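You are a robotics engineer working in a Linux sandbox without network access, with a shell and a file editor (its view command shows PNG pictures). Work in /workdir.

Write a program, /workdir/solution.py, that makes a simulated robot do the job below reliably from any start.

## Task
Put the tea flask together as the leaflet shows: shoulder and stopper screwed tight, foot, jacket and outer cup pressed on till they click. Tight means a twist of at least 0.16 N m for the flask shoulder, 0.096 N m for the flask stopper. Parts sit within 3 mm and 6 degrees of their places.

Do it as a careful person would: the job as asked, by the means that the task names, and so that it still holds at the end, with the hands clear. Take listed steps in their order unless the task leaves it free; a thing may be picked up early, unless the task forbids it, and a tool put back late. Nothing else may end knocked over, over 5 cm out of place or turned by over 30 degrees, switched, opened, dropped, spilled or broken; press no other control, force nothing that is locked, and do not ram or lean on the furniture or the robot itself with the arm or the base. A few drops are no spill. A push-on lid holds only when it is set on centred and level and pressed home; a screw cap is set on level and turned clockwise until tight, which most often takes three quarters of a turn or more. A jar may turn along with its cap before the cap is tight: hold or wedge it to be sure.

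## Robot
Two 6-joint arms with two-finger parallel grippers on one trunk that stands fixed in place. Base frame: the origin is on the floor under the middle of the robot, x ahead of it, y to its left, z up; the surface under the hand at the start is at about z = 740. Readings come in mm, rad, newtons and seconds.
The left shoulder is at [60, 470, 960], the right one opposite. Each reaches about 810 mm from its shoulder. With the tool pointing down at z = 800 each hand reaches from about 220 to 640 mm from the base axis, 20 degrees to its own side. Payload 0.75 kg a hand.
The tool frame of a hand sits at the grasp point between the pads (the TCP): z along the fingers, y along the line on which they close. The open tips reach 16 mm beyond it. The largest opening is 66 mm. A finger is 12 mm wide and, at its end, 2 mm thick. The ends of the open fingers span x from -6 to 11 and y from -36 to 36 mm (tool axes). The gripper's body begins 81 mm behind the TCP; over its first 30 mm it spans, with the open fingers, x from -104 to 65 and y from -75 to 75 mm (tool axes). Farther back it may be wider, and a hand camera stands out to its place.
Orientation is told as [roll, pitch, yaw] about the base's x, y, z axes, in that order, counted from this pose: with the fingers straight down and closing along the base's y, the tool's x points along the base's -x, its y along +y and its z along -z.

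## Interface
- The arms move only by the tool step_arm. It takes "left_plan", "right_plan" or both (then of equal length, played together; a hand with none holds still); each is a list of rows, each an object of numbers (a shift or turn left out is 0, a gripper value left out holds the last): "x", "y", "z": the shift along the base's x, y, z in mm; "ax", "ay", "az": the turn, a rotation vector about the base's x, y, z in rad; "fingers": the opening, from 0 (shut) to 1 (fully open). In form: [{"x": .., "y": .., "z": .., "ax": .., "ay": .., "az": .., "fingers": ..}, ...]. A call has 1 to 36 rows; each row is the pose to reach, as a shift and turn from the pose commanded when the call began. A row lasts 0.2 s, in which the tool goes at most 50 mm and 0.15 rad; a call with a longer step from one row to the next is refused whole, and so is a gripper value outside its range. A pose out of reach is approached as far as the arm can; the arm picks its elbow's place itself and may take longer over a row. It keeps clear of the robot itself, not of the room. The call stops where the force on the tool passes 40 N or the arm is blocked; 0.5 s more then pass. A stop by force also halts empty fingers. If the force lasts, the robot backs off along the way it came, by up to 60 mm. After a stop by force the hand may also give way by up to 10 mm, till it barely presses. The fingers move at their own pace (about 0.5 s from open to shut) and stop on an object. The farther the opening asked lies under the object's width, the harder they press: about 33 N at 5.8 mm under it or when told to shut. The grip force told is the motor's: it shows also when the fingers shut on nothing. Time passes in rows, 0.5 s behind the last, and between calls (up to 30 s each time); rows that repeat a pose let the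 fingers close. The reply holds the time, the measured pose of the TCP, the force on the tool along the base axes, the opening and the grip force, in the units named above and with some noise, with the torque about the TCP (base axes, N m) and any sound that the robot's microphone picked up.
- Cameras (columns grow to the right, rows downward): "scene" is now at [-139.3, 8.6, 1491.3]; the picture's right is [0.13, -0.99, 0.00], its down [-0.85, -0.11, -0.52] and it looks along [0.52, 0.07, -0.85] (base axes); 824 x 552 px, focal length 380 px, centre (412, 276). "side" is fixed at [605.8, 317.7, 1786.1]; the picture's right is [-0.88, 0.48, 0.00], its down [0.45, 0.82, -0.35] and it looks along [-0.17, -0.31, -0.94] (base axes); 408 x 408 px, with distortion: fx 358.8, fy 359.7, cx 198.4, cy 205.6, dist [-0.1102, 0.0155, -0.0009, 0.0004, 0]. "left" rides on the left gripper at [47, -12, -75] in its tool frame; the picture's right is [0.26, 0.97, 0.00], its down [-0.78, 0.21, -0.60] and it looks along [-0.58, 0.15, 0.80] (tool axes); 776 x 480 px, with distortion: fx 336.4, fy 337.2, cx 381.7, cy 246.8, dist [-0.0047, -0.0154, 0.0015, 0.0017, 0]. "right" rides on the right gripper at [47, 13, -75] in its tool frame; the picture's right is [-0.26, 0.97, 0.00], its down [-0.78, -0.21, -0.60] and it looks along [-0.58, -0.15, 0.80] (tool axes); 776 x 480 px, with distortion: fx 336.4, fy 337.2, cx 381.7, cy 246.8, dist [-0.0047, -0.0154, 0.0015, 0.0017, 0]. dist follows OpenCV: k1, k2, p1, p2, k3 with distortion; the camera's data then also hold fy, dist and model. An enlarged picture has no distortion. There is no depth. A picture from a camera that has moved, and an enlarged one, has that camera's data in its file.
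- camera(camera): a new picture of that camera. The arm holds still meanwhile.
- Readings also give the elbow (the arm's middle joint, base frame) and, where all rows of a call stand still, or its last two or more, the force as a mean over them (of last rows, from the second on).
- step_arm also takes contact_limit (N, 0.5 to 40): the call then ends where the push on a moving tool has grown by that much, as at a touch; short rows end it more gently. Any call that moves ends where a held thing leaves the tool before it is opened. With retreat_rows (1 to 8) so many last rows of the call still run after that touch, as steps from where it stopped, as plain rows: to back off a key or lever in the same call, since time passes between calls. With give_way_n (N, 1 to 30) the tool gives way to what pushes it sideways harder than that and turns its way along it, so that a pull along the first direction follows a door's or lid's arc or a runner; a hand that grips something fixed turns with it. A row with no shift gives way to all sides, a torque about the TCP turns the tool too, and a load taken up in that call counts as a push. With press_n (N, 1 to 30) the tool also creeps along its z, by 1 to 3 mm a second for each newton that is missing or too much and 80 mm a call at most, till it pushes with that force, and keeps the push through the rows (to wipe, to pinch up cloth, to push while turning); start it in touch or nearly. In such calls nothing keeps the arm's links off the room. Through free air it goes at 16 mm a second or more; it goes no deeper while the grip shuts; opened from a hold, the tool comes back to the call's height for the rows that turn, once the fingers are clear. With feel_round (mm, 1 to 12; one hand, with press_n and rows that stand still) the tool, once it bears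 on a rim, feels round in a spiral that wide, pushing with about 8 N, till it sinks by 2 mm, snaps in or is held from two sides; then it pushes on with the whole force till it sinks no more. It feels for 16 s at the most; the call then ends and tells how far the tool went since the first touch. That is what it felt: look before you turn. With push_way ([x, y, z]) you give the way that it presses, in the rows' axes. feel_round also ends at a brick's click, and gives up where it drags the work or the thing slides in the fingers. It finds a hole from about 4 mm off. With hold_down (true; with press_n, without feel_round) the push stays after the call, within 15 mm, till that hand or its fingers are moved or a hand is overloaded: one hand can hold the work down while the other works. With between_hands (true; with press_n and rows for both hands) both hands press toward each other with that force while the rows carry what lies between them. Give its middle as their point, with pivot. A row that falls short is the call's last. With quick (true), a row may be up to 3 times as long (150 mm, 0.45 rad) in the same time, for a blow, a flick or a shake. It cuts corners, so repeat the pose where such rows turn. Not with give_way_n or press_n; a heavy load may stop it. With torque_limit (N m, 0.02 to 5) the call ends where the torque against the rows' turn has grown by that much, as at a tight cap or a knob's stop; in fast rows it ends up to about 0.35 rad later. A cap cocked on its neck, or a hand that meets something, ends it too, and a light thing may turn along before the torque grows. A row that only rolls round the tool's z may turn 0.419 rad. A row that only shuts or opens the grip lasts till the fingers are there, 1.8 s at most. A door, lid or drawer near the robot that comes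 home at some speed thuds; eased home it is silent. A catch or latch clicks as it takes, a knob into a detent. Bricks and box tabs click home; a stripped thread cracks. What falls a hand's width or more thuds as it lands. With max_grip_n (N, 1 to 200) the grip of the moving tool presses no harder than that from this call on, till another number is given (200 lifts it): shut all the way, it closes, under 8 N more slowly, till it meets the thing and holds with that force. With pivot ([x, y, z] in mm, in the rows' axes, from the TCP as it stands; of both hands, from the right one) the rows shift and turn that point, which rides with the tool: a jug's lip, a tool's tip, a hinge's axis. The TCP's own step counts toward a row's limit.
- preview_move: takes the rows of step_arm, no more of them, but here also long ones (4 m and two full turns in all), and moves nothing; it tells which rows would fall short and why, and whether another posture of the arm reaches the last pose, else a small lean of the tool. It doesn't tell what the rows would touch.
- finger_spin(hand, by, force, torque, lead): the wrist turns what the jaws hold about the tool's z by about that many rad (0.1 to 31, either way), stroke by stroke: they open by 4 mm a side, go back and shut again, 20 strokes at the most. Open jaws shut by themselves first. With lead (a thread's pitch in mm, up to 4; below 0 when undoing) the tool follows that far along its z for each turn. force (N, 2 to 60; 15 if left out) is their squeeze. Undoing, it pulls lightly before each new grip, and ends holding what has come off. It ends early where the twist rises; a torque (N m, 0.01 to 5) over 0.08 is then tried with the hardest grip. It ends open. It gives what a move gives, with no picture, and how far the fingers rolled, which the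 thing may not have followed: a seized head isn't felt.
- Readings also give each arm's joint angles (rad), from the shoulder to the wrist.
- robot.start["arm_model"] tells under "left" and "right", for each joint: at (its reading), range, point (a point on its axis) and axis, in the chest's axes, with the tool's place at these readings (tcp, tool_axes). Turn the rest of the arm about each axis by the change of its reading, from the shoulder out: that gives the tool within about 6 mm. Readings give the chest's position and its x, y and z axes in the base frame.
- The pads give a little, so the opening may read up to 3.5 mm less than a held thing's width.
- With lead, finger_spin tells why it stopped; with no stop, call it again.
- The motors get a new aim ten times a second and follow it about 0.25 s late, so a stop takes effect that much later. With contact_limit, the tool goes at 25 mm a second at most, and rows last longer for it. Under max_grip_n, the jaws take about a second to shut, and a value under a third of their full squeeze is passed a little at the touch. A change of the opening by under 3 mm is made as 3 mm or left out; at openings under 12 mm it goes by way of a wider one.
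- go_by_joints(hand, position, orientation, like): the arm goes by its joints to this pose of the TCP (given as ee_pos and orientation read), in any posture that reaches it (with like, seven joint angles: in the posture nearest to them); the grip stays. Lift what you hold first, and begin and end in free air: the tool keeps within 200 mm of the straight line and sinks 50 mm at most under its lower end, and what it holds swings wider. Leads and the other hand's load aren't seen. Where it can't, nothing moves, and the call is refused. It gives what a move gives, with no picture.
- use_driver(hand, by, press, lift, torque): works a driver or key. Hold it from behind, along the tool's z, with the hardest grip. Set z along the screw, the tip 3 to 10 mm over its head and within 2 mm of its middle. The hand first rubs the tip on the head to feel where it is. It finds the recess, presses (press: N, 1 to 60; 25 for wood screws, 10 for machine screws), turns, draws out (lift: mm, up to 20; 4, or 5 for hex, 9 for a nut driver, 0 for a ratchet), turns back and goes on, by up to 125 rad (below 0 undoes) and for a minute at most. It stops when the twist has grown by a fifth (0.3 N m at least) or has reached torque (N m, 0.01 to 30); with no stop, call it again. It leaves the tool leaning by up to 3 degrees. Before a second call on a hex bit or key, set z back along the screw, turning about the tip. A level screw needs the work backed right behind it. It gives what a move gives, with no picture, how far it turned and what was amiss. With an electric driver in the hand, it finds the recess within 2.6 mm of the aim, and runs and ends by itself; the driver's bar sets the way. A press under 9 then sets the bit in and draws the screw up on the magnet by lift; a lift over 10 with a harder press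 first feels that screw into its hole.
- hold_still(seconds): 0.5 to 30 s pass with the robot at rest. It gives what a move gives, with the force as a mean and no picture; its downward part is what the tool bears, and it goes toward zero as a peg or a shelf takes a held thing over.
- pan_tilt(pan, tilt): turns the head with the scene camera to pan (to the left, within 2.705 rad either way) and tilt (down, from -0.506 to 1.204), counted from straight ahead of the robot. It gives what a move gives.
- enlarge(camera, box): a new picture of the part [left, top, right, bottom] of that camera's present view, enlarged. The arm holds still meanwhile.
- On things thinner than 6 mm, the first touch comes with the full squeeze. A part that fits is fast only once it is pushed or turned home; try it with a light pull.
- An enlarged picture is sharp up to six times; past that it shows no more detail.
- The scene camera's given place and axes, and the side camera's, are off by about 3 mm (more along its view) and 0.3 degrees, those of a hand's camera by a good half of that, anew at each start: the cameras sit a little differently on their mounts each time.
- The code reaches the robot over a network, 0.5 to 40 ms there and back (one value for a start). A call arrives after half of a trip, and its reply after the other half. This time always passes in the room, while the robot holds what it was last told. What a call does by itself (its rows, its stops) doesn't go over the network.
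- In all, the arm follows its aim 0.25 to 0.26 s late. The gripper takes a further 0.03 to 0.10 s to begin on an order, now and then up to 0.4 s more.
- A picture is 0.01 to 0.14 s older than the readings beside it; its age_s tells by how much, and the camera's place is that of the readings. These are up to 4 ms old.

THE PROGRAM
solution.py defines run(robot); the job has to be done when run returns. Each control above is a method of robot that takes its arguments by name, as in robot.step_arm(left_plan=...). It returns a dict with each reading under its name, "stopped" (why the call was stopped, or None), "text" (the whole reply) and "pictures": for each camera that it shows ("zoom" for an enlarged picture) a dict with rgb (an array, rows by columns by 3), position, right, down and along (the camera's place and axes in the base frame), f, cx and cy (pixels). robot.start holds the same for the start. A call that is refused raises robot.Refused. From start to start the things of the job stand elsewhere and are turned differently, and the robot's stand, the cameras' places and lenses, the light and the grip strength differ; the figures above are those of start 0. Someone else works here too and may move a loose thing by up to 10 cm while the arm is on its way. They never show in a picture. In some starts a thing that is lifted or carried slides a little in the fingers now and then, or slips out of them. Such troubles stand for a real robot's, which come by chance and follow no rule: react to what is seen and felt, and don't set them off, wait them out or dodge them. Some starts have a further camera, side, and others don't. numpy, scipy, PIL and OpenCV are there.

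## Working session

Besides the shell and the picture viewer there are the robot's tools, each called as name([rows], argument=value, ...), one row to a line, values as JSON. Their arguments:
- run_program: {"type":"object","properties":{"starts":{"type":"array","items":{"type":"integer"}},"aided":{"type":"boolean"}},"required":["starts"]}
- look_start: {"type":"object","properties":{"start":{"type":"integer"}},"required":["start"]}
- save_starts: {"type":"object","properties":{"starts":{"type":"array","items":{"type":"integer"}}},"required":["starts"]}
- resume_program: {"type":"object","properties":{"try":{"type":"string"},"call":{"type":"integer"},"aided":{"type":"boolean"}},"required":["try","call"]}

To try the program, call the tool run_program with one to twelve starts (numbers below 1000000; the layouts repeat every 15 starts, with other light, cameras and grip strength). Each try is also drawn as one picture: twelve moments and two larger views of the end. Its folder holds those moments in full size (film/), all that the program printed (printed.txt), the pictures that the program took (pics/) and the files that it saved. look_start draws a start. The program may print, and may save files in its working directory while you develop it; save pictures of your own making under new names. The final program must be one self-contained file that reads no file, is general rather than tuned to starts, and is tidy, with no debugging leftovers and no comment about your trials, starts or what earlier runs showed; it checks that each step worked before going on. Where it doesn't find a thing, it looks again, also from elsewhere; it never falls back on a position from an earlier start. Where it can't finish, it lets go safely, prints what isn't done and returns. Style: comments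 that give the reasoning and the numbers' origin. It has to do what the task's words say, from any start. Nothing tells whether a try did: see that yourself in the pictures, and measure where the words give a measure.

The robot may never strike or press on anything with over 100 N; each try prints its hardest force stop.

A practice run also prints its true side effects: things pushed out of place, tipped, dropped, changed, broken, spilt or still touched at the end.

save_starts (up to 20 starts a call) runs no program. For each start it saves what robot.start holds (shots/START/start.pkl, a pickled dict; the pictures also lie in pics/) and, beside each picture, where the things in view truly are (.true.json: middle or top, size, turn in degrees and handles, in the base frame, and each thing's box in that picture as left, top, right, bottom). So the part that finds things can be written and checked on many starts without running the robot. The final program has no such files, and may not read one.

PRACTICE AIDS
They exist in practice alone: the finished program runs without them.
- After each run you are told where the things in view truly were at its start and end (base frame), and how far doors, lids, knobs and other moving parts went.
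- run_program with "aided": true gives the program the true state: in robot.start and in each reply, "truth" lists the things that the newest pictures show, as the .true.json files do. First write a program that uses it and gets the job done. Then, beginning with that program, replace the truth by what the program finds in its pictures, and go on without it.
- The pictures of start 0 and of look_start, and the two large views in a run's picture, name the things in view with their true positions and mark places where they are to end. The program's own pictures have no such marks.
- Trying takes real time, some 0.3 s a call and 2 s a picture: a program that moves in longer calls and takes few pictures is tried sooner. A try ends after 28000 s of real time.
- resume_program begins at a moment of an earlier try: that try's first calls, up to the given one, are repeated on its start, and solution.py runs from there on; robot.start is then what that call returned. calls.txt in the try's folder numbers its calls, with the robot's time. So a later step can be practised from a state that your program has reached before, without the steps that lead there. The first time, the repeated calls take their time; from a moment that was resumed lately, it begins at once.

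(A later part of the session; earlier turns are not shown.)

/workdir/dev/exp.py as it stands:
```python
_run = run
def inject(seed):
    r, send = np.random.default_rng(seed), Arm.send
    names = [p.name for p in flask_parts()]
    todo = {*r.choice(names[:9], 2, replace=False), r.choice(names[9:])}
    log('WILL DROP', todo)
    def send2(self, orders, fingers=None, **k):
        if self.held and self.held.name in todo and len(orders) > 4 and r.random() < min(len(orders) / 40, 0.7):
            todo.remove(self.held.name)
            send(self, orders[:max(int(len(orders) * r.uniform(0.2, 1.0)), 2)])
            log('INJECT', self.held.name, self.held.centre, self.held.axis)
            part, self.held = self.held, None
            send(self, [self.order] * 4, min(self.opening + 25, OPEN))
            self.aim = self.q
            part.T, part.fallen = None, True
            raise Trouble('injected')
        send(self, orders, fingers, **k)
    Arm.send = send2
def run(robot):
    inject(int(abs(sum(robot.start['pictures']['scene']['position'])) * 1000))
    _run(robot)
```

```bash
cd /workdir/dev && wc -l src/*.py && cat build.py && ls bak | tail -5
```

```text
    95 src/10_geom.py
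   128 src/20_shapes.py
   131 src/25_parts.py
   274 src/30_vision.py
   262 src/40_arm.py
   399 src/50_plan.py
    90 src/55_eyes.py
   193 src/60_survey.py
   319 src/70_handle.py
   285 src/80_fit.py
   177 src/90_job.py
  2353 total
"""python3 build.py final | python3 build.py KEY=VALUE ..."""
import glob, sys
src = [open(f).read().strip('\n') for f in sorted(glob.glob('/workdir/dev/src/*.py'))]
text = '\n\n\n'.join(src) + '\n'
if sys.argv[1:] == ['final']:
    text = ''.join(l for l in text.splitlines(True) if not l.rstrip().endswith('#dbg'))
else:
    cfg = dict(EXP='None', RESUME='None', STOP_AFTER='None', SITE='(390, 120)'); cfg.update(a.split('=', 1) for a in sys.argv[1:])
    text += '\n\n' + ''.join(f'{k} = {v}\n' for k, v in cfg.items()) + open('/workdir/dev/hooks.py').read() + (open('/workdir/dev/exp.py').read() if cfg['EXP'] != 'None' else '')
compile(text, 'solution.py', 'exec')
open('/workdir/solution.py', 'w').write(text); print(len(text.splitlines()), 'lines')
src_030
src_031
src_034
src_037
src_2211
```

```bash
cd /workdir/dev && cat src/80_fit.py
```

```text
# ----------------------------------------------------------------- fitting

# mm per rad: both threads go down 4 mm a turn, for a turn and a half.
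LEAD = 4 / (2 * np.pi)


class Fitter(Handler):
    """The left hand puts every part in. The right one lends it a view from the side, and holds
    the flask while it screws."""

    def watch(self, height):
        """Brings the right hand's camera to look at the flask at that height, from nearly level,
        through the gap between its open fingers. Tells whether it had to move."""
        if self.watching is not None and abs(self.watching - height) < 45:
            return False
        arm, middle = self.right, self.bench.site + height * Z
        camera = self.eyes.mounts[arm.name][:3, 3]
        options = []
        for aside, lean, distance in itertools.product((0, 15, -15, 30, -30), (46, 38, 30, 22), (225, 260)):
            R = tool_axes(bearing(middle - arm.shoulder) + aside * DEG, lean * DEG)
            T = pose(middle - R @ (camera + distance * unit(TIP - camera)), R)
            options.append((0.1 * abs(aside) + 0.3 * (46 - lean) + 0.05 * distance, T))
        T = cheapest(options, lambda T: self.bench.rate(arm, [T], OPEN))[0]
        if T is None:
            raise Trouble('the right hand finds no place to look from')
        self.travel(arm, T)
        if arm.opening < OPEN - 3:
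            arm.fingers(OPEN)
        self.watching = height
        return True

    def hung(self, part, views, flask):
        """Fits for a ring that hangs on a rim by one side; it then slants by about 25 degrees."""
        for side in map(level, np.arange(8) * 45 * DEG):
            T = pose(flask.T[:3, 3] + (part.gates[-1] - 9) * Z + 4 * side, turn(25 * DEG * np.cross(Z, side)) @ part.goal[:3, :3])
            body = Body(part.shapes, T, 4, 10 * DEG, part.height / 2 * Z)
            try_places(views, [flask, body], [], [(body, body, 5 * np.eye(3))])
            log('  hung', body.offset()[:3], angle_between(body.T[:3, 2], Z) / DEG, np.ravel([view.support(body, [flask]) for view in views]))  #dbg
            yield body

    def inspect(self, part, height, reach):
        """Measures the part, which may be `reach` mm off, and its host from two sides."""
        bench, host = self.bench, self.bench[part.host]
        moved = self.watch(height)
        middle = bench.site + (height + 5) * Z
        wide = moved or reach > 25
        views = [self.eyes.from_hand(self.right, middle, 220 if wide else 160, *((8, 2.5 * DEG) if wide else (1.5, 0.4 * DEG))),
                 self.eyes.from_head(middle, 200)]
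        flask = self.flask(middle, slide=12 if reach > 25 else 3)
        loose = part.body(reach / 2, min(reach / 3, 3 + reach / 10) * DEG)
        others = self.neighbours(middle, [part, *bench.built])
        if reach > 25:
            search(views[1:], [flask], [loose, *others], [(flask, flask, on_table(20))])
        search(views, [flask, loose], others, [(flask, views[0], sideways(views[0], 35 if wide else 6)),
                                               (loose, loose, reach * np.eye(3))])
        # Nothing can lie under its seat: such a fit has taken the wrong edges.
        sunk = TABLE + part.seat - loose.T[2, 3]
        if sunk > 3:
            loose = Body(part.shapes, shifted(loose.T, (sunk + 1) * loose.T[:3, 2]), 2, 2 * DEG, loose.middle)
            search(views, [flask, loose], others, [(loose, loose, 4 * np.eye(3))])
        if part.wall and not self.left.held and min(view.support(loose, [flask])[0] for view in views) < 0.85:
            loose = max([loose, *self.hung(part, views, flask)], key=lambda body: evidence(views, body, [flask], 0.5))
        # The host has some play of its own; the liner, which stands on its pip, may lean.
        slid, lean = flask.offset()[:3], (2 * DEG, 2 * DEG, 0) if host.name == 'liner' else 0
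        bodies = [Body(host.shapes, shifted(host.T, slid), (1, 1, 0.5), lean), loose]
        if len(bench.built) > 1:
            flask = self.flask(middle, host)
            flask.T = shifted(flask.T, slid)
            bodies.append(flask)
        fit(views, bodies, others, (4, 3, 2, 1.4, 1, 1))
        supports = np.array([[view.support(body, bodies + others) for body in (loose, flask)] for view in views])
        show(f'inspect {part.name}', views, bodies, others)  #dbg
        log('inspect', part.name, 'flask', flask.offset()[:2], 'host', bodies[0].offset()[:2], 'loose', loose.offset()[:3], loose.offset()[3:] / DEG, 'cam', views[0].offset()[:3], views[0].offset()[3:] / DEG, supports[..., 0].ravel(), supports[..., 1].ravel().astype(int), 'H', np.array([v.support(bodies[0], bodies + others) for v in views]).ravel(), angle_between(bodies[0].T[:3, 2], Z) / DEG)  #dbg
        # The flask's own edges may bear out two thirds of a part that is not there, and more of a sunk one.
        sure = self.left.held or (evidence(views, loose, bodies + others, 0.7) > 0 and loose.T[2, 3] > TABLE + part.seat - 3)
        if not sure or supports[0, 0, 1] == 0 or (supports[..., 0] < 0.5)[supports[..., 1] > 20].any():
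            if reach > 25:
                raise Trouble(f'the {part.name} cannot be made out at the flask')
            return self.inspect(part, height, 32)
        bench.slide_flask(flask.offset()[:3])
        host.T, part.T = shifted(bodies[0].T, -bodies[0].offset()[2] * Z), loose.T
        self.eyes.learn(self.right, views[0])
        if moved:
            self.right.remember(middle)
        if self.left.held:
            self.left.learn(part.T @ inv(self.left.grip))
            self.left.grip = inv(self.left.T) @ part.T

    def in_line(self, part, height):
        """The part's pose at that height, in line with its host. The liner may lean a little:
        what goes over it follows the line from its mouth to the foot."""
        host = self.bench[part.host]
        top = carried(host.T, host.height * Z)
        axis = unit(top - self.bench['foot'].T[:3, 3]) if host.name == 'liner' else Z
        base = top + min(TABLE + height - top[2], 0) * axis
        return pose(np.r_[base[:2], TABLE + height], turn_onto(part.axis, axis) @ part.T[:3, :3])

    def line_up(self, part, height, tolerance):
        arm = self.left
        for attempt in range(9):
            goal = self.in_line(part, height)
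            miss, tilt = part.T[:3, 3] - goal[:3, 3], angle_between(part.axis, goal[:3, 2])
            log('  line', height, miss, tilt / DEG, arm.force)  #dbg
            if norm(miss[:2]) < tolerance * (1 + attempt / 8) and abs(miss[2]) < 2 + tolerance and tilt < 1.5 * tolerance * DEG:
                return
            if abs(miss[2]) < 1.5:
                goal[2, 3] = part.T[2, 3]
            arm.home_in(goal @ inv(arm.grip), arm.grip[:3, 3], tolerance + 1.5 * Z, free_yaw=not part.wall)
            self.inspect(part, height, 5)
        raise Trouble(f'the {part.name} does not come in line')

    def sink(self, part):
        """Lowers the part from its last gate till it bears, in small steps past the rim under it.
        Tells whether it has passed that."""
        arm, gate = self.left, part.gates[-1]
        rim = part.T[2, 3] - TABLE - gate + 3
        # The gasket has to wedge on the neck, or it tips off when it is let go.
        borne = self.lower(arm, np.arange(rim - 1, rim + 7, 1.8), TOUCH if part.pinch else 2 * TOUCH)
        if part.name == 'loop':
            # Held by its eye, it tips with hardly any force if its far side lands on the rim.
            self.inspect(part, gate - 10, 6)
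            log('loop tips', angle_between(part.axis, Z) / DEG, true(part))  #dbg
            if angle_between(part.axis, Z) > 1.8 * DEG:
                return False
        # A ring that is held by its wall goes no farther, for the fingertip inside it meets the rim.
        if part.pinch and not borne:
            self.lower(arm, np.r_[np.arange(part.excess, 1, -5)[::-1], part.excess + np.array([2.5, 5, 7.5])])
        self.inspect(part, (gate + part.seat) / 2, 5)
        log('landed', part.name, part.excess, true(part))  #dbg
        return part.entered and not self.hangs(part)

    def lift_off(self, part):
        """Lifts the part off the rim. If it has tipped there, it has turned in the fingers."""
        arm, tipped = self.left, self.hangs(part)
        arm.slide(shifted(arm.T, (35 if tipped else 6) * Z))
        if tipped:
            self.check_grip(arm)
        self.inspect(part, part.gates[-1], 18 if tipped else 6)

    def enter(self, part):
        """Brings the part through its narrowest entry. The clearance of about 1 mm is little more
        than the arm's play, so where the part lands on the rim it is lifted and lined up anew."""
        for _ in range(6):
            for gate in part.gates[:-1]:
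                if gate < part.seat + part.excess:
                    self.line_up(part, gate, 2.0 if part.long else 1.3)
            self.line_up(part, part.gates[-1], 0.8)
            self.left.remember(part.centre)
            if self.sink(part):
                return
            self.lift_off(part)
        raise Trouble(f'the {part.name} does not go in')

    def offer(self, part):
        """Carries the part over the flask and lowers it in till it bears."""
        arm = self.left
        goal, hover = self.bench.mounting(part, arm.grip)[0], part.gates[0] + 15
        if goal is None:
            raise Trouble(f'the left hand has no room to put the {part.name} in')
        part.goal = goal
        self.travel(arm, shifted(goal, hover * Z) @ inv(arm.grip))
        if not part.long:
            self.check_grip(arm)
        self.inspect(part, hover - 10, 24 if part.long else 18)
        self.line_up(part, hover, 6)
        self.enter(part)

    def press(self, arm, most, travel):
        """Pushes straight down, harder and harder, following the part as it goes in, till it has
        gone that far, has clicked, or bears `most` N. Friction takes up to 15 N of what is ordered."""
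        line = arm.tool(arm.aim)
        top, push, last = arm.T[2, 3], 0, arm.T[2, 3]
        for _ in range(30):
            if arm.T[2, 3] > last - 1:
                push += 3.5
            if push > most + 15 or arm.force[2] > most or 'snap' in arm.heard or top - arm.T[2, 3] > travel:
                break
            last = arm.T[2, 3]
            arm.bear(shifted(line, (last - line[2, 3]) * Z), push)
            log('  press', push, arm.T[:3, 3] - line[:3, 3], arm.force)  #dbg
        arm.bear(shifted(line, (arm.T[2, 3] - line[2, 3]) * Z), 1)

    def push_down(self, part):
        """Pushes a part home with two fingertips, one on either side of its axis. A ring that is
        held at one side cocks and jams; pushed like this it slides."""
        arm, R = self.left, tool_axes(VIEW_HEADING)
        way = max(part.excess + part.radius * norm(part.axis[:2]) + 4, 12)
        T = pose(np.r_[carried(part.T, part.height * Z)[:2], TABLE + part.seat + part.height + way] - R @ TIP, R)
        self.close_in(arm, part, Grip(0, inv(part.T) @ T, part.prod - 18, 0))
        self.lower(arm, np.arange(2, way + 3, 2.5))
        self.press(arm, part.push, arm.T[2, 3] - T[2, 3] + way + 2)
        part.fast = part.click and 'snap' in arm.heard
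        reach, short = 5 + max(part.excess, 0), carried(arm.T, TIP)[2] - TABLE - part.seat - part.height
        if short < max(part.excess / 2, 4):
            part.T = self.in_line(part, part.seat)
        arm.slide(shifted(T, 15 * Z))
        self.inspect(part, part.seat + 10, reach)

    def straighten(self, part):
        """Sets a long part upright that leans in its seat. The push keeps the flask from going along."""
        arm = self.left
        start, base, way = arm.T, part.T[:3, 3], turn_vector(turn_onto(part.axis, Z))
        for share in np.linspace(0, 1, int(norm(way) / (1.5 * DEG)) + 2):
            arm.bear(turned(start, turn(share * way), base), 12)
            log('  straighten', share, part.axis, arm.force)  #dbg

    def hold_flask(self):
        """The right hand takes the jacket from the side, under the loop."""
        grip = self.bench.plan_hold()
        if grip is None:
            raise Trouble('the right hand has no room to hold the flask')
        self.grasp(self.right, self.bench['jacket'], grip)
        self.right.held = None

    def stroke(self, part):
        """Turns the wrist clockwise, following the thread down, till the part is tight or the wrist
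        runs out. Gives the angle and whether it is tight: that is at twice the twist asked, on top
        of the 0.08 N m that the wrist's friction may read as. At the thread's end the twist rises
        by 3 to 10 N m a rad, so the steps are small wherever that may be near."""
        arm, angle, tight = self.left, 0.0, False
        while not tight and arm.aim[5] < HIGHEST[5] - 0.2:
            step = 0.03 if angle < 0.24 or arm.moment[2] > 0.13 else 0.2
            q = arm.solve(shifted(arm.tool(arm.aim), -LEAD * step * Z), arm.aim)
            arm.follow([arm.aim, q + step * np.eye(6)[5]], touching=True)
            angle, tight = angle + step, arm.moment[2] > 2 * part.twist + 0.08
            if arm.moment[2] > 0.13: log('  turn', angle, arm.force, arm.moment[2], true(part))  #dbg
        return angle, tight

    def screw(self, part):
        """Screws the part on while the right hand holds the flask. The open hand sags as the wrist
        goes back, so each new grip is found with the camera. A fingertip that rubs feels like a
        tight thread: the part counts as tight only when it also resists a new grip at once."""
        arm, grip = self.left, part.taken
        self.hold_flask()
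        arm.held = None
        for _ in range(6):
            angle, tight = self.stroke(part)
            part.fast = tight and angle < 1
            part.T = self.in_line(part, part.seat + max(part.excess - LEAD * angle, 0))
            arm.fingers(opening_for(grip.width))
            log('stroke', angle, tight, part.excess, true(part))  #dbg
            if part.fast:
                break
            arm.swing([np.r_[arm.aim[:5], LOWEST[5] + 0.3]])
            part.T = pose(part.T[:3, 3], tool_axes(bearing(-arm.T[:, 0])) @ grip.tool[:3, :3].T)
            self.sight(arm, part, 10)
            self.steer(arm, part, grip, 0, 1.1)
            self.shut_on(arm, part, grip)
        self.let_go(self.right, 40)

    def drive_home(self, part, give=1.5):
        """Screws or presses the part that has entered to its seat, and lets it go. Under a push
        the fingers may go that much farther than the part."""
        arm = self.left
        if part.twist:
            self.screw(part)
        elif part.click:
            self.press(arm, part.push, part.excess + 8)
            part.fast = 'snap' in arm.heard
        elif part.excess > 1.3 and not part.wall:
            self.press(arm, part.push, part.excess + give)
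        self.let_go(arm, part.taken.depth + (20 if part.long else 0))
        doubt, part.T = abs(part.excess), shifted(part.T, max(-part.excess, 0) * Z)
        self.inspect(part, part.seat + 10, 6 + doubt)

    def misfit(self, part):
        """How far the part is beside its place, and by what angle it slants."""
        return norm((part.T - self.in_line(part, part.seat))[:2, 3]), angle_between(part.axis, Z)

    def hangs(self, part):
        """Whether a ring hangs on a rim by one side. Once round the jacket, the loop can slant
        by only 5 degrees; the gasket, which is soft, by more, but it is centred then."""
        aside, tilt = self.misfit(part)
        return bool(part.wall) and (tilt > 8 * DEG if part.pinch else tilt > 12 * DEG and aside > 2.5)

    def seated(self, part):
        """The task allows 3 mm and 6 degrees; the pictures are good to about 1 mm and 1 degree.
        A part that is down at its seat is centred by it. The liner has to be more exact: the
        jacket goes over it, and the gasket and strainer rest on it."""
        aside, tilt = self.misfit(part)
        log('seated?', part.name, aside, part.excess, tilt / DEG, part.fast, true(part))  #dbg
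        if part.click or part.twist:
            return part.fast and abs(part.excess) < 2.5
        high, askew = (1.5, 1.4) if part.long else (2.3, 5)
        return aside < 4.2 and -2.5 < part.excess < high and tilt < askew * DEG
```

```bash
cd /workdir/dev && cat src/90_job.py
```

```text
# --------------------------------------------------------------------- job


class Job(Fitter):
    """Builds the flask part by part. Each attempt begins with what the cameras show, so after
    any trouble it is enough to free the hands, look again and go on from there."""

    def found(self, part):
        if part.T is None:
            self.seek(part)
        return part

    def set_boot(self, boot):
        """Chooses where to build, clears that place and brings the boot there."""
        bench = self.bench
        for _ in range(12):
            self.glance()
            self.found(boot)
            bench.choose_site()
            part = next(bench.in_the_way(), None)
            if part:
                self.bring(part, bench.spots(part, 600), lambda: bench.can_take(part, [self.left], later=True))
            elif boot.axis[2] > 0.7 and norm(boot.T[:3, 3] - bench.site) < 1:
                return
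            else:
                self.bring(boot, [(0, bench.site[:2])], lambda: boot.axis[2] > 0.7)
        raise Trouble('no place to build has been cleared')

    def fetch(self, part):
        """Gets the part into the left hand in a way that it can be put in."""
        bench = self.bench
        for _ in range(7):
            self.glance()
            grip = bench.plan_mount(self.found(part))
            hold = functools.partial(bench.plan_hold, away=[part], alone=True)
            if part.twist and not hold():
                self.make_room(part, bench.lanes()[2:], hold)
            elif grip:
                return self.take(self.left, part, grip)
            else:
                reach = 560 if part.twist or part.click or part.long else 630
                self.bring(part, bench.spots(part, reach), lambda: bench.plan_mount(part))
        raise Trouble(f'the {part.name} cannot be brought within reach')

    def put_in(self, part):
        self.left.heard = ''
        self.offer(part)
        self.drive_home(part)

    def left_on_flask(self, part):
        """Whether an earlier attempt has left the part on the flask; if so it is measured there.
        The scene camera alone may take it for one that stands on the table behind the flask."""
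        if part.goal is None:
            return False
        bench, eye = self.bench, self.eyes.lenses['scene']['position']
        behind = None if bench.on_flask(part) else part.T
        if behind is not None and angle_between(part.centre - eye, bench.site + part.gates[-1] * Z - eye) > 4 * DEG:
            return False
        if part.T is None or behind is not None or part.excess < -3:
            part.T = pose(bench.site + (part.seat + 3) * Z, part.goal[:3, :3])
        with contextlib.suppress(Trouble):
            self.inspect(part, part.seat + 10, 8 + abs(part.excess))
            if bench.on_flask(part):
                return True
        part.T = behind
        return False

    def reseat(self, part):
        """Goes back to a part that is on the flask but not home."""
        arm = self.left
        # A ring that hangs cannot be pushed home: it is put on anew.
        if self.hangs(part):
            self.bench.near = NEAR / 3
            grip, self.bench.near = self.bench.plan_mount(part), NEAR
            if grip:
                self.take(arm, part, grip)
                return self.put_in(part)
        if part.prod and (part.entered or not part.pinch):
            return self.push_down(part)
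        self.grasp(arm, part, self.bench.plan_regrip(part))
        if not part.entered:
            self.lift_off(part)
            self.enter(part)
        elif part.long:
            self.straighten(part)
        # Fingers slide from about 19 N on; on a neck, they do so till their tips bear on the step under it.
        self.drive_home(part, 8 if part.neck else 2)

    def make_sure(self, part):
        for attempt in itertools.count():
            if self.seated(part):
                break
            if attempt == 3:
                raise Trouble(f'the {part.name} does not sit as it should')
            self.reseat(part)
        # Every part but the liner comes to rest level, and the jacket sets that upright too.
        if part.name != 'liner':
            part.T = turned(part.T, turn_onto(part.axis, Z), part.centre)
        part.T = shifted(part.T, -part.excess * Z)
        if part.name == 'jacket':
            self.bench['liner'].T = shifted(part.T, (self.bench['liner'].seat - part.seat) * Z)

    def advance(self, part):
        """Puts the next part in. Where the foot or the jacket has been offered to the flask and is
        not on it, the step before is gone over first: the boot may have slid, or the liner be askew."""
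        built = self.bench.built
        if not built:
            self.set_boot(part)
            return built.append(part)
        if not self.left_on_flask(part):
            if part.name in ('foot', 'jacket') and part.goal is not None:
                part.goal = None
                return built.pop()
            self.fetch(part)
            self.put_in(part)
        self.make_sure(part)
        built.append(part)

    def draw_back(self, arm):
        """Gets the hand clear, with its part unless that has entered the flask."""
        part, arm.aim = arm.held, arm.q
        # Near the end of its reach, the hand gets clear only as far as it can.
        with contextlib.suppress(Trouble, self.robot.Refused):
            if part and not (self.bench.on_flask(part) and part.entered):
                arm.slide(shifted(arm.T, (part.gates[0] + 10 - part.seat - part.excess if self.bench.on_flask(part) else 15) * Z))
            elif not self.resting(arm):
                self.let_go(arm, 40)
        # A stop of one arm also changes what the other is commanded to.
        arm.settle(arm.q.clip(LOWEST, HIGHEST))

    def free_hands(self):
        """Leaves the hands empty and at rest: what they still hold goes back where it was taken."""
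        for arm in self.arms:
            self.draw_back(arm)
        for arm in self.arms:
            if arm.held:
                self.set_down(arm, arm.held.source)
        self.rest()

    def clear_away(self):
        for _ in range(3):
            try:
                return self.free_hands()
            except Exception as trouble:
                print(f'The hands are not clear: {trouble}')

    def build(self):
        """Gives the parts that are not in place."""
        bench, troubles, troubled = self.bench, collections.Counter(), False
        while len(bench.built) < len(bench.parts) and max(troubles.values(), default=0) < 8:
            try:
                if troubled:
                    self.free_hands()
                if not self.eyes:
                    self.get_ready()
                if troubled or not bench.built:
                    self.survey()
                part, troubled = bench.parts[len(bench.built)], False
                checkpoint(self, part.name)  #dbg
                self.advance(part)
                bench.near, bench.misses = NEAR, []
                if part.name == STOP_AFTER: break  #dbg
            except Exception as trouble:
                # A refused call or a fit that breaks down is met like any other trouble.
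                if not isinstance(trouble, Trouble): log('CRASH', __import__('traceback').format_exc())  #dbg
                part, troubled = bench.parts[len(bench.built)], True
                troubles[part] += 1
                print(f'{part.name}: {trouble}')
                log('TROUBLE', part.name, trouble)  #dbg
        self.clear_away()
        return bench.parts[len(bench.built):]


def run(robot):
    robot = Spy(robot)  #dbg
    left_out = Job(robot).build()
    print('Not put in: ' + ', '.join(part.name for part in left_out) if left_out else 'The flask is together.')
```

```bash
cd /workdir/dev && cat src/10_geom.py src/20_shapes.py src/25_parts.py
```

```text
"""Puts the tea flask together, part by part in the leaflet's order.

The parts fit with about 1 mm of play, while the arms' readings are off by several mm and some
degrees. So nothing fine is done by the readings alone: the parts' outlines are fitted to
pictures, and the hands are steered by what these show.

  survey    The scene camera finds the parts by colour and shape, and what else is on the table.
  planning  Grips, places and ways are chosen with room round the hands. The boot goes where
            both arms can work; a part that is out of reach or in the way is moved first.
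  handling  A hand closes in on a part by its own camera, and then measures how it holds it.
  fitting   Two cameras line the part up over the flask. It is lowered till it bears, pressed
            till it clicks or screwed till it is tight, let go, and measured where it sits.
"""
import collections
import contextlib
import functools
import itertools

import cv2
import numpy as np
from scipy.spatial import cKDTree
from scipy.spatial.transform import Rotation

# ---------------------------------------------------------------- geometry
# Lengths are in mm, angles in rad, poses are 4 x 4 matrices in the base frame.

TABLE = 740.0
X, Y, Z = np.eye(3)
DEG = np.pi / 180
norm, inv = np.linalg.norm, np.linalg.inv


class Trouble(Exception):
    """A step did not go as it should; it may be tried again."""


def unit(v):
    return np.asarray(v, float) / norm(v)


def turn(vector):
    return Rotation.from_rotvec(vector).as_matrix()


def turn_vector(R):
    return Rotation.from_matrix(R).as_rotvec()


def turn_onto(a, b):
    """The smallest turn that takes the unit vector a to b."""
    axis = np.cross(a, b)
    if norm(axis) < 1e-9:
        return np.eye(3) if a @ b > 0 else turn(np.pi * unit(np.cross(a, [.6, .8, .1])))
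    return turn(unit(axis) * np.arctan2(norm(axis), a @ b))


def angle_between(a, b):
    return np.arctan2(norm(np.cross(a, b)), a @ b)


def pose(place=(0, 0, 0), R=np.eye(3)):
    T = np.eye(4)
    T[:3, :3], T[:3, 3] = R, place
    return T


def shifted(T, by):
    return pose(T[:3, 3] + by, T[:3, :3])


def backed(T, by):
    """The tool's pose drawn back along its fingers."""
    return shifted(T, -by * T[:3, 2])


def turned(T, R, about):
    return pose(about + R @ (T[:3, 3] - about), R @ T[:3, :3])


def carried(T, points):
    return np.asarray(points, float) @ T[:3, :3].T + T[:3, 3]


def tool_axes(heading, lean=0.0):
    """Fingers down, then leant forward along the heading; the camera is at the rear."""
    return turn(heading * Z) @ turn((np.pi - lean) * Y)


def bearing(v):
    return np.arctan2(v[1], v[0])


def level(angle):
    return np.array([np.cos(angle), np.sin(angle), 0.0])

# ------------------------------------------------------------------ shapes


class Lathe:
    """A solid of revolution: its section as (radius, height) corners, counter-clockwise."""

    def __init__(self, section, at=(0, 0, 0)):
        self.section, self.at = np.array(section, float), np.array(at, float)
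        self.sides = np.roll(self.section, -1, 0) - self.section
        self.lengths = norm(self.sides, axis=1)
        self.normals = self.sides[:, ::-1] * [1, -1] / self.lengths[:, None]
        self.radius, self.height = self.section.max(0)

    def moved(self, by):
        return Lathe(self.section, self.at + by)

    def hides(self, points, eye):
        """Whether the line from each point to the eye meets one of the section's cones."""
        P, D = points - self.at, eye - points
        real = self.section[:, 0] + np.abs(self.sides[:, 0]) > 0
        (r, z), (dr, dz) = self.section[real].T, self.sides[real].T
        dz = np.where(np.abs(dz) < 1e-3, 1e-3, dz)
        r0, r1 = r + dr / dz * (P[:, 2:] - z), dr / dz * D[:, 2:]
        a = (D[:, :2] ** 2).sum(1)[:, None] - r1 ** 2
        b = (P[:, :2] * D[:, :2]).sum(1)[:, None] - r0 * r1
        square = b * b - a * ((P[:, :2] ** 2).sum(1)[:, None] - r0 ** 2)
        root, hit = np.sqrt(np.maximum(square, 0)), False
        for t in ((-b + root) / a, (-b - root) / a):
            along = (P[:, 2:] + t * D[:, 2:] - z) / dz
            hit = hit | ((square > 0) & (t > 0) & (t < 1) & (along >= 0) & (along <= 1)).any(1)
        return hit

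    def edges(self, eye, step):
        """Points on the edges that face the eye, with their tangents, outward normals, and
        whether they are outline (a jump in depth) rather than a mere crease."""
        eye, found = eye - self.at, []
        for i, (r, z) in enumerate(self.section):
            if r == 0:
                continue
            count = int(np.clip(2 * np.pi * r / step, 24, 200))
            angles = (np.arange(count) + .5) * 2 * np.pi / count
            out = np.c_[np.cos(angles), np.sin(angles), np.zeros(count)]
            P = r * out + z * Z
            sight = (eye - P) / norm(eye - P, axis=1, keepdims=True)
            faces = [self.normals[j, 0] * out + self.normals[j, 1] * Z for j in (i - 1, i)]
            facing = [(face * sight).sum(1) for face in faces]
            outline = facing[0] * facing[1] < 0
            # A crease is of use only where no other edge runs right beside it.
            wide = np.minimum(facing[0] * self.lengths[i - 1], facing[1] * self.lengths[i]) > step
            keep = outline | wide
            found.append((P[keep], np.cross(Z, out)[keep], (faces[0] + faces[1])[keep], outline[keep]))
            # The two lines along which the sight grazes the side that begins at this corner.
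            nr, nz = self.normals[i]
            if nr > 0.2 and self.lengths[i] > 2.5:
                cosine = (nr * r + nz * (z - eye[2])) / (nr * norm(eye[:2]))
                count = int(np.clip(self.lengths[i] / step, 2, 80))
                line = self.section[i] + (np.arange(count)[:, None] + .5) / count * self.sides[i]
                for sign in (1, -1) if abs(cosine) < 1 else ():
                    out = level(bearing(eye) + sign * np.arccos(cosine))
                    tangent = unit(self.sides[i, 0] * out + self.sides[i, 1] * Z)
                    found.append((line[:, :1] * out + line[:, 1:] * Z, np.tile(tangent, (count, 1)),
                                  np.tile(nr * out + nz * Z, (count, 1)), np.ones(count, bool)))
        P, tangents, normals, outline = map(np.concatenate, zip(*found))
        return P + self.at, tangents, normals, outline


class Wire:
    """Straight outline edges, each as its two ends."""

    def __init__(self, lines):
        self.lines = np.array(lines, float)

    def hides(self, points, eye):
        return np.zeros(len(points), bool)

    def edges(self, eye, step):
        shares = np.linspace(.12, .88, 16)[:, None]
        P = np.concatenate([a + shares * (b - a) for a, b in self.lines])
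        tangents = np.repeat([unit(b - a) for a, b in self.lines], len(shares), 0)
        return P, tangents, 0 * P, np.ones(len(P), bool)


class Slab:
    """A box whose x and y ranges taper from one z to another: a piece of a hand."""

    def __init__(self, z0, x0, y0, z1, x1=None, y1=None):
        self.z = np.array([z0, z1], float)
        self.ranges = np.array([[x0, y0], [x1 or x0, y1 or y0]], float)

    def hides(self, points, eye, margin=1.5):
        """Clips the lines of sight against the six faces, widened by the margin."""
        planes = [(-Z, -self.z.min()), (Z, self.z.max())]
        for axis, end in itertools.product((0, 1), (0, 1)):
            slope = np.diff(self.ranges[:, axis, end])[0] / np.diff(self.z)[0]
            sign = 2 * end - 1
            planes.append((sign * (np.eye(3)[axis] - slope * Z),
                           sign * (self.ranges[0, axis, end] - slope * self.z[0])))
        normals, offsets = map(np.array, zip(*planes))
        rate = (eye - points) @ normals.T
        t = (offsets + margin - points @ normals.T) / np.where(rate == 0, 1e-9, rate)
        return np.where(rate < 0, t, 0).max(1).clip(0) < np.where(rate >= 0, t, 1).min(1).clip(None, 1)

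    def skin(self, spacing=18):
        """Points all over the surface."""
        extents = np.r_[np.diff(self.ranges)[..., 0].max(0), np.ptp(self.z)]
        shares = np.array(list(itertools.product(*(np.linspace(0, 1, int(e / spacing) + 2) for e in extents))))
        shares = shares[((shares == 0) | (shares == 1)).any(1)]
        ranges = self.ranges[0] + shares[:, 2, None, None] * (self.ranges[1] - self.ranges[0])
        return np.c_[ranges[..., 0] + shares[:, :2] * np.diff(ranges)[..., 0],
                     self.z[0] + shares[:, 2] * (self.z[1] - self.z[0])]


def hand_slabs(opening):
    """The hand in its tool frame, measured from pictures of it: fingers, rail, wrist, the
    camera on its stalk and the bracket opposite."""
    def across(side, thickness):
        return sorted([side * opening / 2, side * (opening / 2 + thickness)])
    fingers = [Slab(15.5, (-0.5, 9), across(side, 2.5), -58, (-27, 29), across(side, 27)) for side in (1, -1)]
    carriages = [Slab(-58, (-24, 24), across(side, 27), -76) for side in (1, -1)]
    return fingers + carriages + [Slab(-76, (-30, 30), (-75, 75), -106), Slab(-106, (-38, 32), (-32, 32), -235),
                                  Slab(-66, (30, 65), (-25, 25), -93), Slab(-86, (-104, -30), (-33, 33), -134)]


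def finger_edges(opening):
    """The fingers' outline as the hand's own camera sees it: the tip and the edges leading to it."""
    lines = np.array([((8.8, -0.2, 14.2), (-0.7, -0.4, 13.8)), ((0.0, -0.5, 15.3), (-11.7, 2.7, -17.4)),
                      ((8.5, 1.0, 15.7), (15.4, 14.9, -17.7))])
    return Wire([(line + opening / 2 * Y) * [1, side, 1] for line in lines for side in (1, -1)])
# ------------------------------------------------------------------- parts


class Part:
    """A part of the flask. Its frame has the origin in the middle of its base and z up its axis.

    section  its outline, measured from enlarged pictures
    seat     the height of its base over the table in the finished flask
    gates    heights of its base at which it is lined up, the last 3 mm over the narrowest entry
    host     the part on which it is centred
    pinch    the point between the pads, how far that lies behind the fingertips, the width there
    squeeze  the grip force in N: low for rubber and foam, which would bulge
    push     the most force in N that it may take to go home
    twist    the torque in N m that makes it tight, if it is screwed on
    wall     the wall's thickness, if it can be carried by that
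    neck     the like of pinch for a long part that stands and is taken from above
    prod     the opening at which two fingertips can push it down from above
    droop    the angle by which its top end points down when it lies on its side

    T is its pose, None while unknown; taken and source are the last grip on it and where it lay
    then; goal is its pose at the flask's base, once it has been carried there; fallen tells that
    it may lie any way up, and fast that it has clicked or is tight.
    """

    def __init__(self, name, section, seat=0.0, gates=(), host=None, pinch=None, squeeze=200, push=10,
                 twist=0.0, click=False, eye=None, wall=0.0, neck=None, prod=0.0, droop=0.0):
        self.name, self.seat, self.gates, self.host = name, seat, gates, host
        self.shapes = [Lathe(section)] + ([eye] if eye else [])
        self.radius, self.height = self.shapes[0].radius, self.shapes[0].height
        self.base = 2 * max(radius for radius, height in section if height < 8)
        self.pinch, self.behind, self.width = pinch or (None, 0, 0)
        self.squeeze, self.push, self.twist, self.click = squeeze, push, twist, click
        self.wall, self.neck, self.prod, self.droop = wall, neck, prod, droop
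        self.long, self.cup = self.height > 100, name.endswith('cup')
        self.T = self.taken = self.source = self.goal = None
        self.fallen = self.fast = False

    @property
    def centre(self):
        return carried(self.T, self.height / 2 * Z)

    @property
    def axis(self):
        return self.T[:3, 2]

    @property
    def excess(self):
        """How far it is above its seat."""
        return self.T[2, 3] - TABLE - self.seat

    @property
    def entered(self):
        return self.T[2, 3] - TABLE < self.gates[-1] - 5

    def resting(self, R):
        """Its pose when it is turned like that and rests on the table, its middle over the origin."""
        # The round faces are made of flats, which lie 0.5 mm inside the outline.
        height = ((self.shapes[0].section - [0.5, 0]) @ [norm(R[:2, 2]), -R[2, 2]]).max()
        return pose(np.r_[-self.height / 2 * R[:2, 2], TABLE + height], R)

    def body(self, shift=0.0, twist=0.0):
        return Body(self.shapes, self.T, shift, twist, self.height / 2 * Z)

    def skin(self):
        """Points on the cylinders that enclose it."""
        return np.array([shape.at + shape.radius * level(angle) + z * Z for shape in self.shapes
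                         for z in np.linspace(0, shape.height, int(shape.height / 25) + 2)
                         for angle in np.arange(10) * np.pi / 5])

    def distances(self, points):
        """From the points to those cylinders."""
        P, found = carried(inv(self.T), points), []
        for shape in self.shapes:
            out = np.hypot(P[..., 0] - shape.at[0], P[..., 1] - shape.at[1]) - shape.radius
            over = np.abs(P[..., 2] - shape.height / 2) - shape.height / 2
            found.append(np.where((out > 0) & (over > 0), np.hypot(out, over), np.maximum(out, over)))
        return np.min(found, 0)


class Lump(Part):
    """Something low that is no part of the flask, as the box round these points of the table."""

    def __init__(self, points, height):
        middle, size, angle = cv2.minAreaRect(points[:, :2].astype('f4'))
        self.half = np.r_[size, height] / 2
        super().__init__('lump', [(0, 0), (max(size) / 2, 0), (max(size) / 2, height), (0, height)])
        self.T = pose([*middle, TABLE], turn(angle * DEG * Z))

    def distances(self, points):
        out = np.abs(carried(inv(self.T), points) - self.half * Z) - self.half
        return norm(out.clip(0), axis=-1) + out.max(-1).clip(None, 0)


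def flask_parts():
    """In the leaflet's order. Push fits take up to 25 N, so 30 N may be used on them."""
    return [
        # The boot is wider than the hand opens: it is pinched by its wall.
        Part('boot', [(0, 0), (33.7, 0), (34.5, .8), (34.5, 12.2), (33.7, 13), (31, 13), (30, 12), (30, 4), (0, 4)],
             squeeze=10, wall=4.5),
        Part('foot', [(0, 0), (28.7, 0), (29.5, .8), (29.5, 16), (26.3, 16), (26.3, 28.5), (24.8, 30), (22, 30),
                      (20.8, 28.8), (20.8, 16), (0, 16)],
             4, (16,), 'boot', ((0, 0, 25.5), 5.5, 52.6), push=30, click=True),
        Part('cushion', [(0, 0), (19, 0), (19.8, .8), (19.8, 23.2), (19, 24), (8.5, 24), (5.3, 20.5), (5.3, 3), (0, 3)],
             20, (37,), 'foot', ((0, 0, 20), 4, 39.6), squeeze=12),
        Part('liner', [(0, 0), (4.5, 0), (4.5, 15), (17, 15), (23.3, 21), (23.3, 144.2), (21.6, 150), (16.2, 150),
                       (16.2, 170), (13.4, 170), (13.4, 25), (0, 25)],
             30, (47,), 'cushion', ((0, 0, 88), 12, 46.6), push=30, neck=((0, 0, 161), 8, 32.4)),
        Part('jacket', [(27, 0), (29.3, 0), (29.3, 118), (32.5, 119), (32.5, 121), (29.3, 122), (29.3, 146),
                        (26, 146), (26, 158), (24.5, 158), (24.5, 144), (27, 144)],
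             20, (205, 185, 140, 100, 63, 37), 'liner', ((0, 0, 92), 12, 58.6), push=30, click=True,
             neck=((0, 0, 154), 5, 52)),
        # So is the loop: it is taken by its eye.
        Part('loop', [(31.5, 0), (33.2, 0), (34, .8), (34, 15.2), (33.2, 16), (31, 16), (30, 15), (30, 1.5)],
             142, (182, 169), 'jacket', ((47.5, 0, 9), 6, 33), wall=4, prod=62,
             eye=Lathe([(11.5, 0), (15.7, 0), (16.5, .8), (16.5, 15.2), (15.7, 16), (11.5, 16)], (47.5, 0, 0))),
        # Gripped from outside, the gasket would go oval.
        Part('gasket', [(17.2, 0), (21.7, 0), (22.5, .8), (22.5, 9.2), (21.7, 10), (17.2, 10)],
             180, (204,), 'liner', squeeze=10, push=30, wall=5.3, prod=37),
        Part('strainer', [(0, 0), (11.5, 0), (12.8, 1.5), (12.8, 46), (16.4, 46), (16.4, 53), (15.4, 54),
                          (11.8, 54), (11.8, 2), (0, 2)],
             155, (203,), 'liner', ((0, 0, 50.5), 3.5, 32.8), squeeze=15),
        Part('shoulder', [(26.5, 0), (29.7, 0), (29.7, 30), (20.5, 30), (20.5, 53), (19.5, 54), (17.5, 54),
                          (16.5, 53), (16.5, 26), (26.5, 26)],
             166, (194, 181), 'jacket', ((0, 0, 46.5), 9, 41), twist=0.16, droop=20 * DEG),
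        Part('stopper', [(0, 0), (14.5, 0), (15.8, 1.3), (15.8, 10), (19.2, 10), (19.2, 26), (0, 26)],
             211, (224,), 'shoulder', ((0, 0, 21), 5.5, 38.4), twist=0.096),
        Part('inner cup', [(22, 0), (24.5, 0), (24.5, 45.5), (23, 47), (0, 47), (0, 44), (22, 44)],
             195.5, (240, 223), 'shoulder', ((0, 0, 37), 10, 49), squeeze=15),
        Part('outer cup', [(26, 0), (28.5, 0), (28.5, 50.5), (27, 52), (0, 52), (0, 49), (26, 49)],
             195, (246,), 'inner cup', ((0, 0, 40), 12, 57), push=30, click=True, prod=26)]
```

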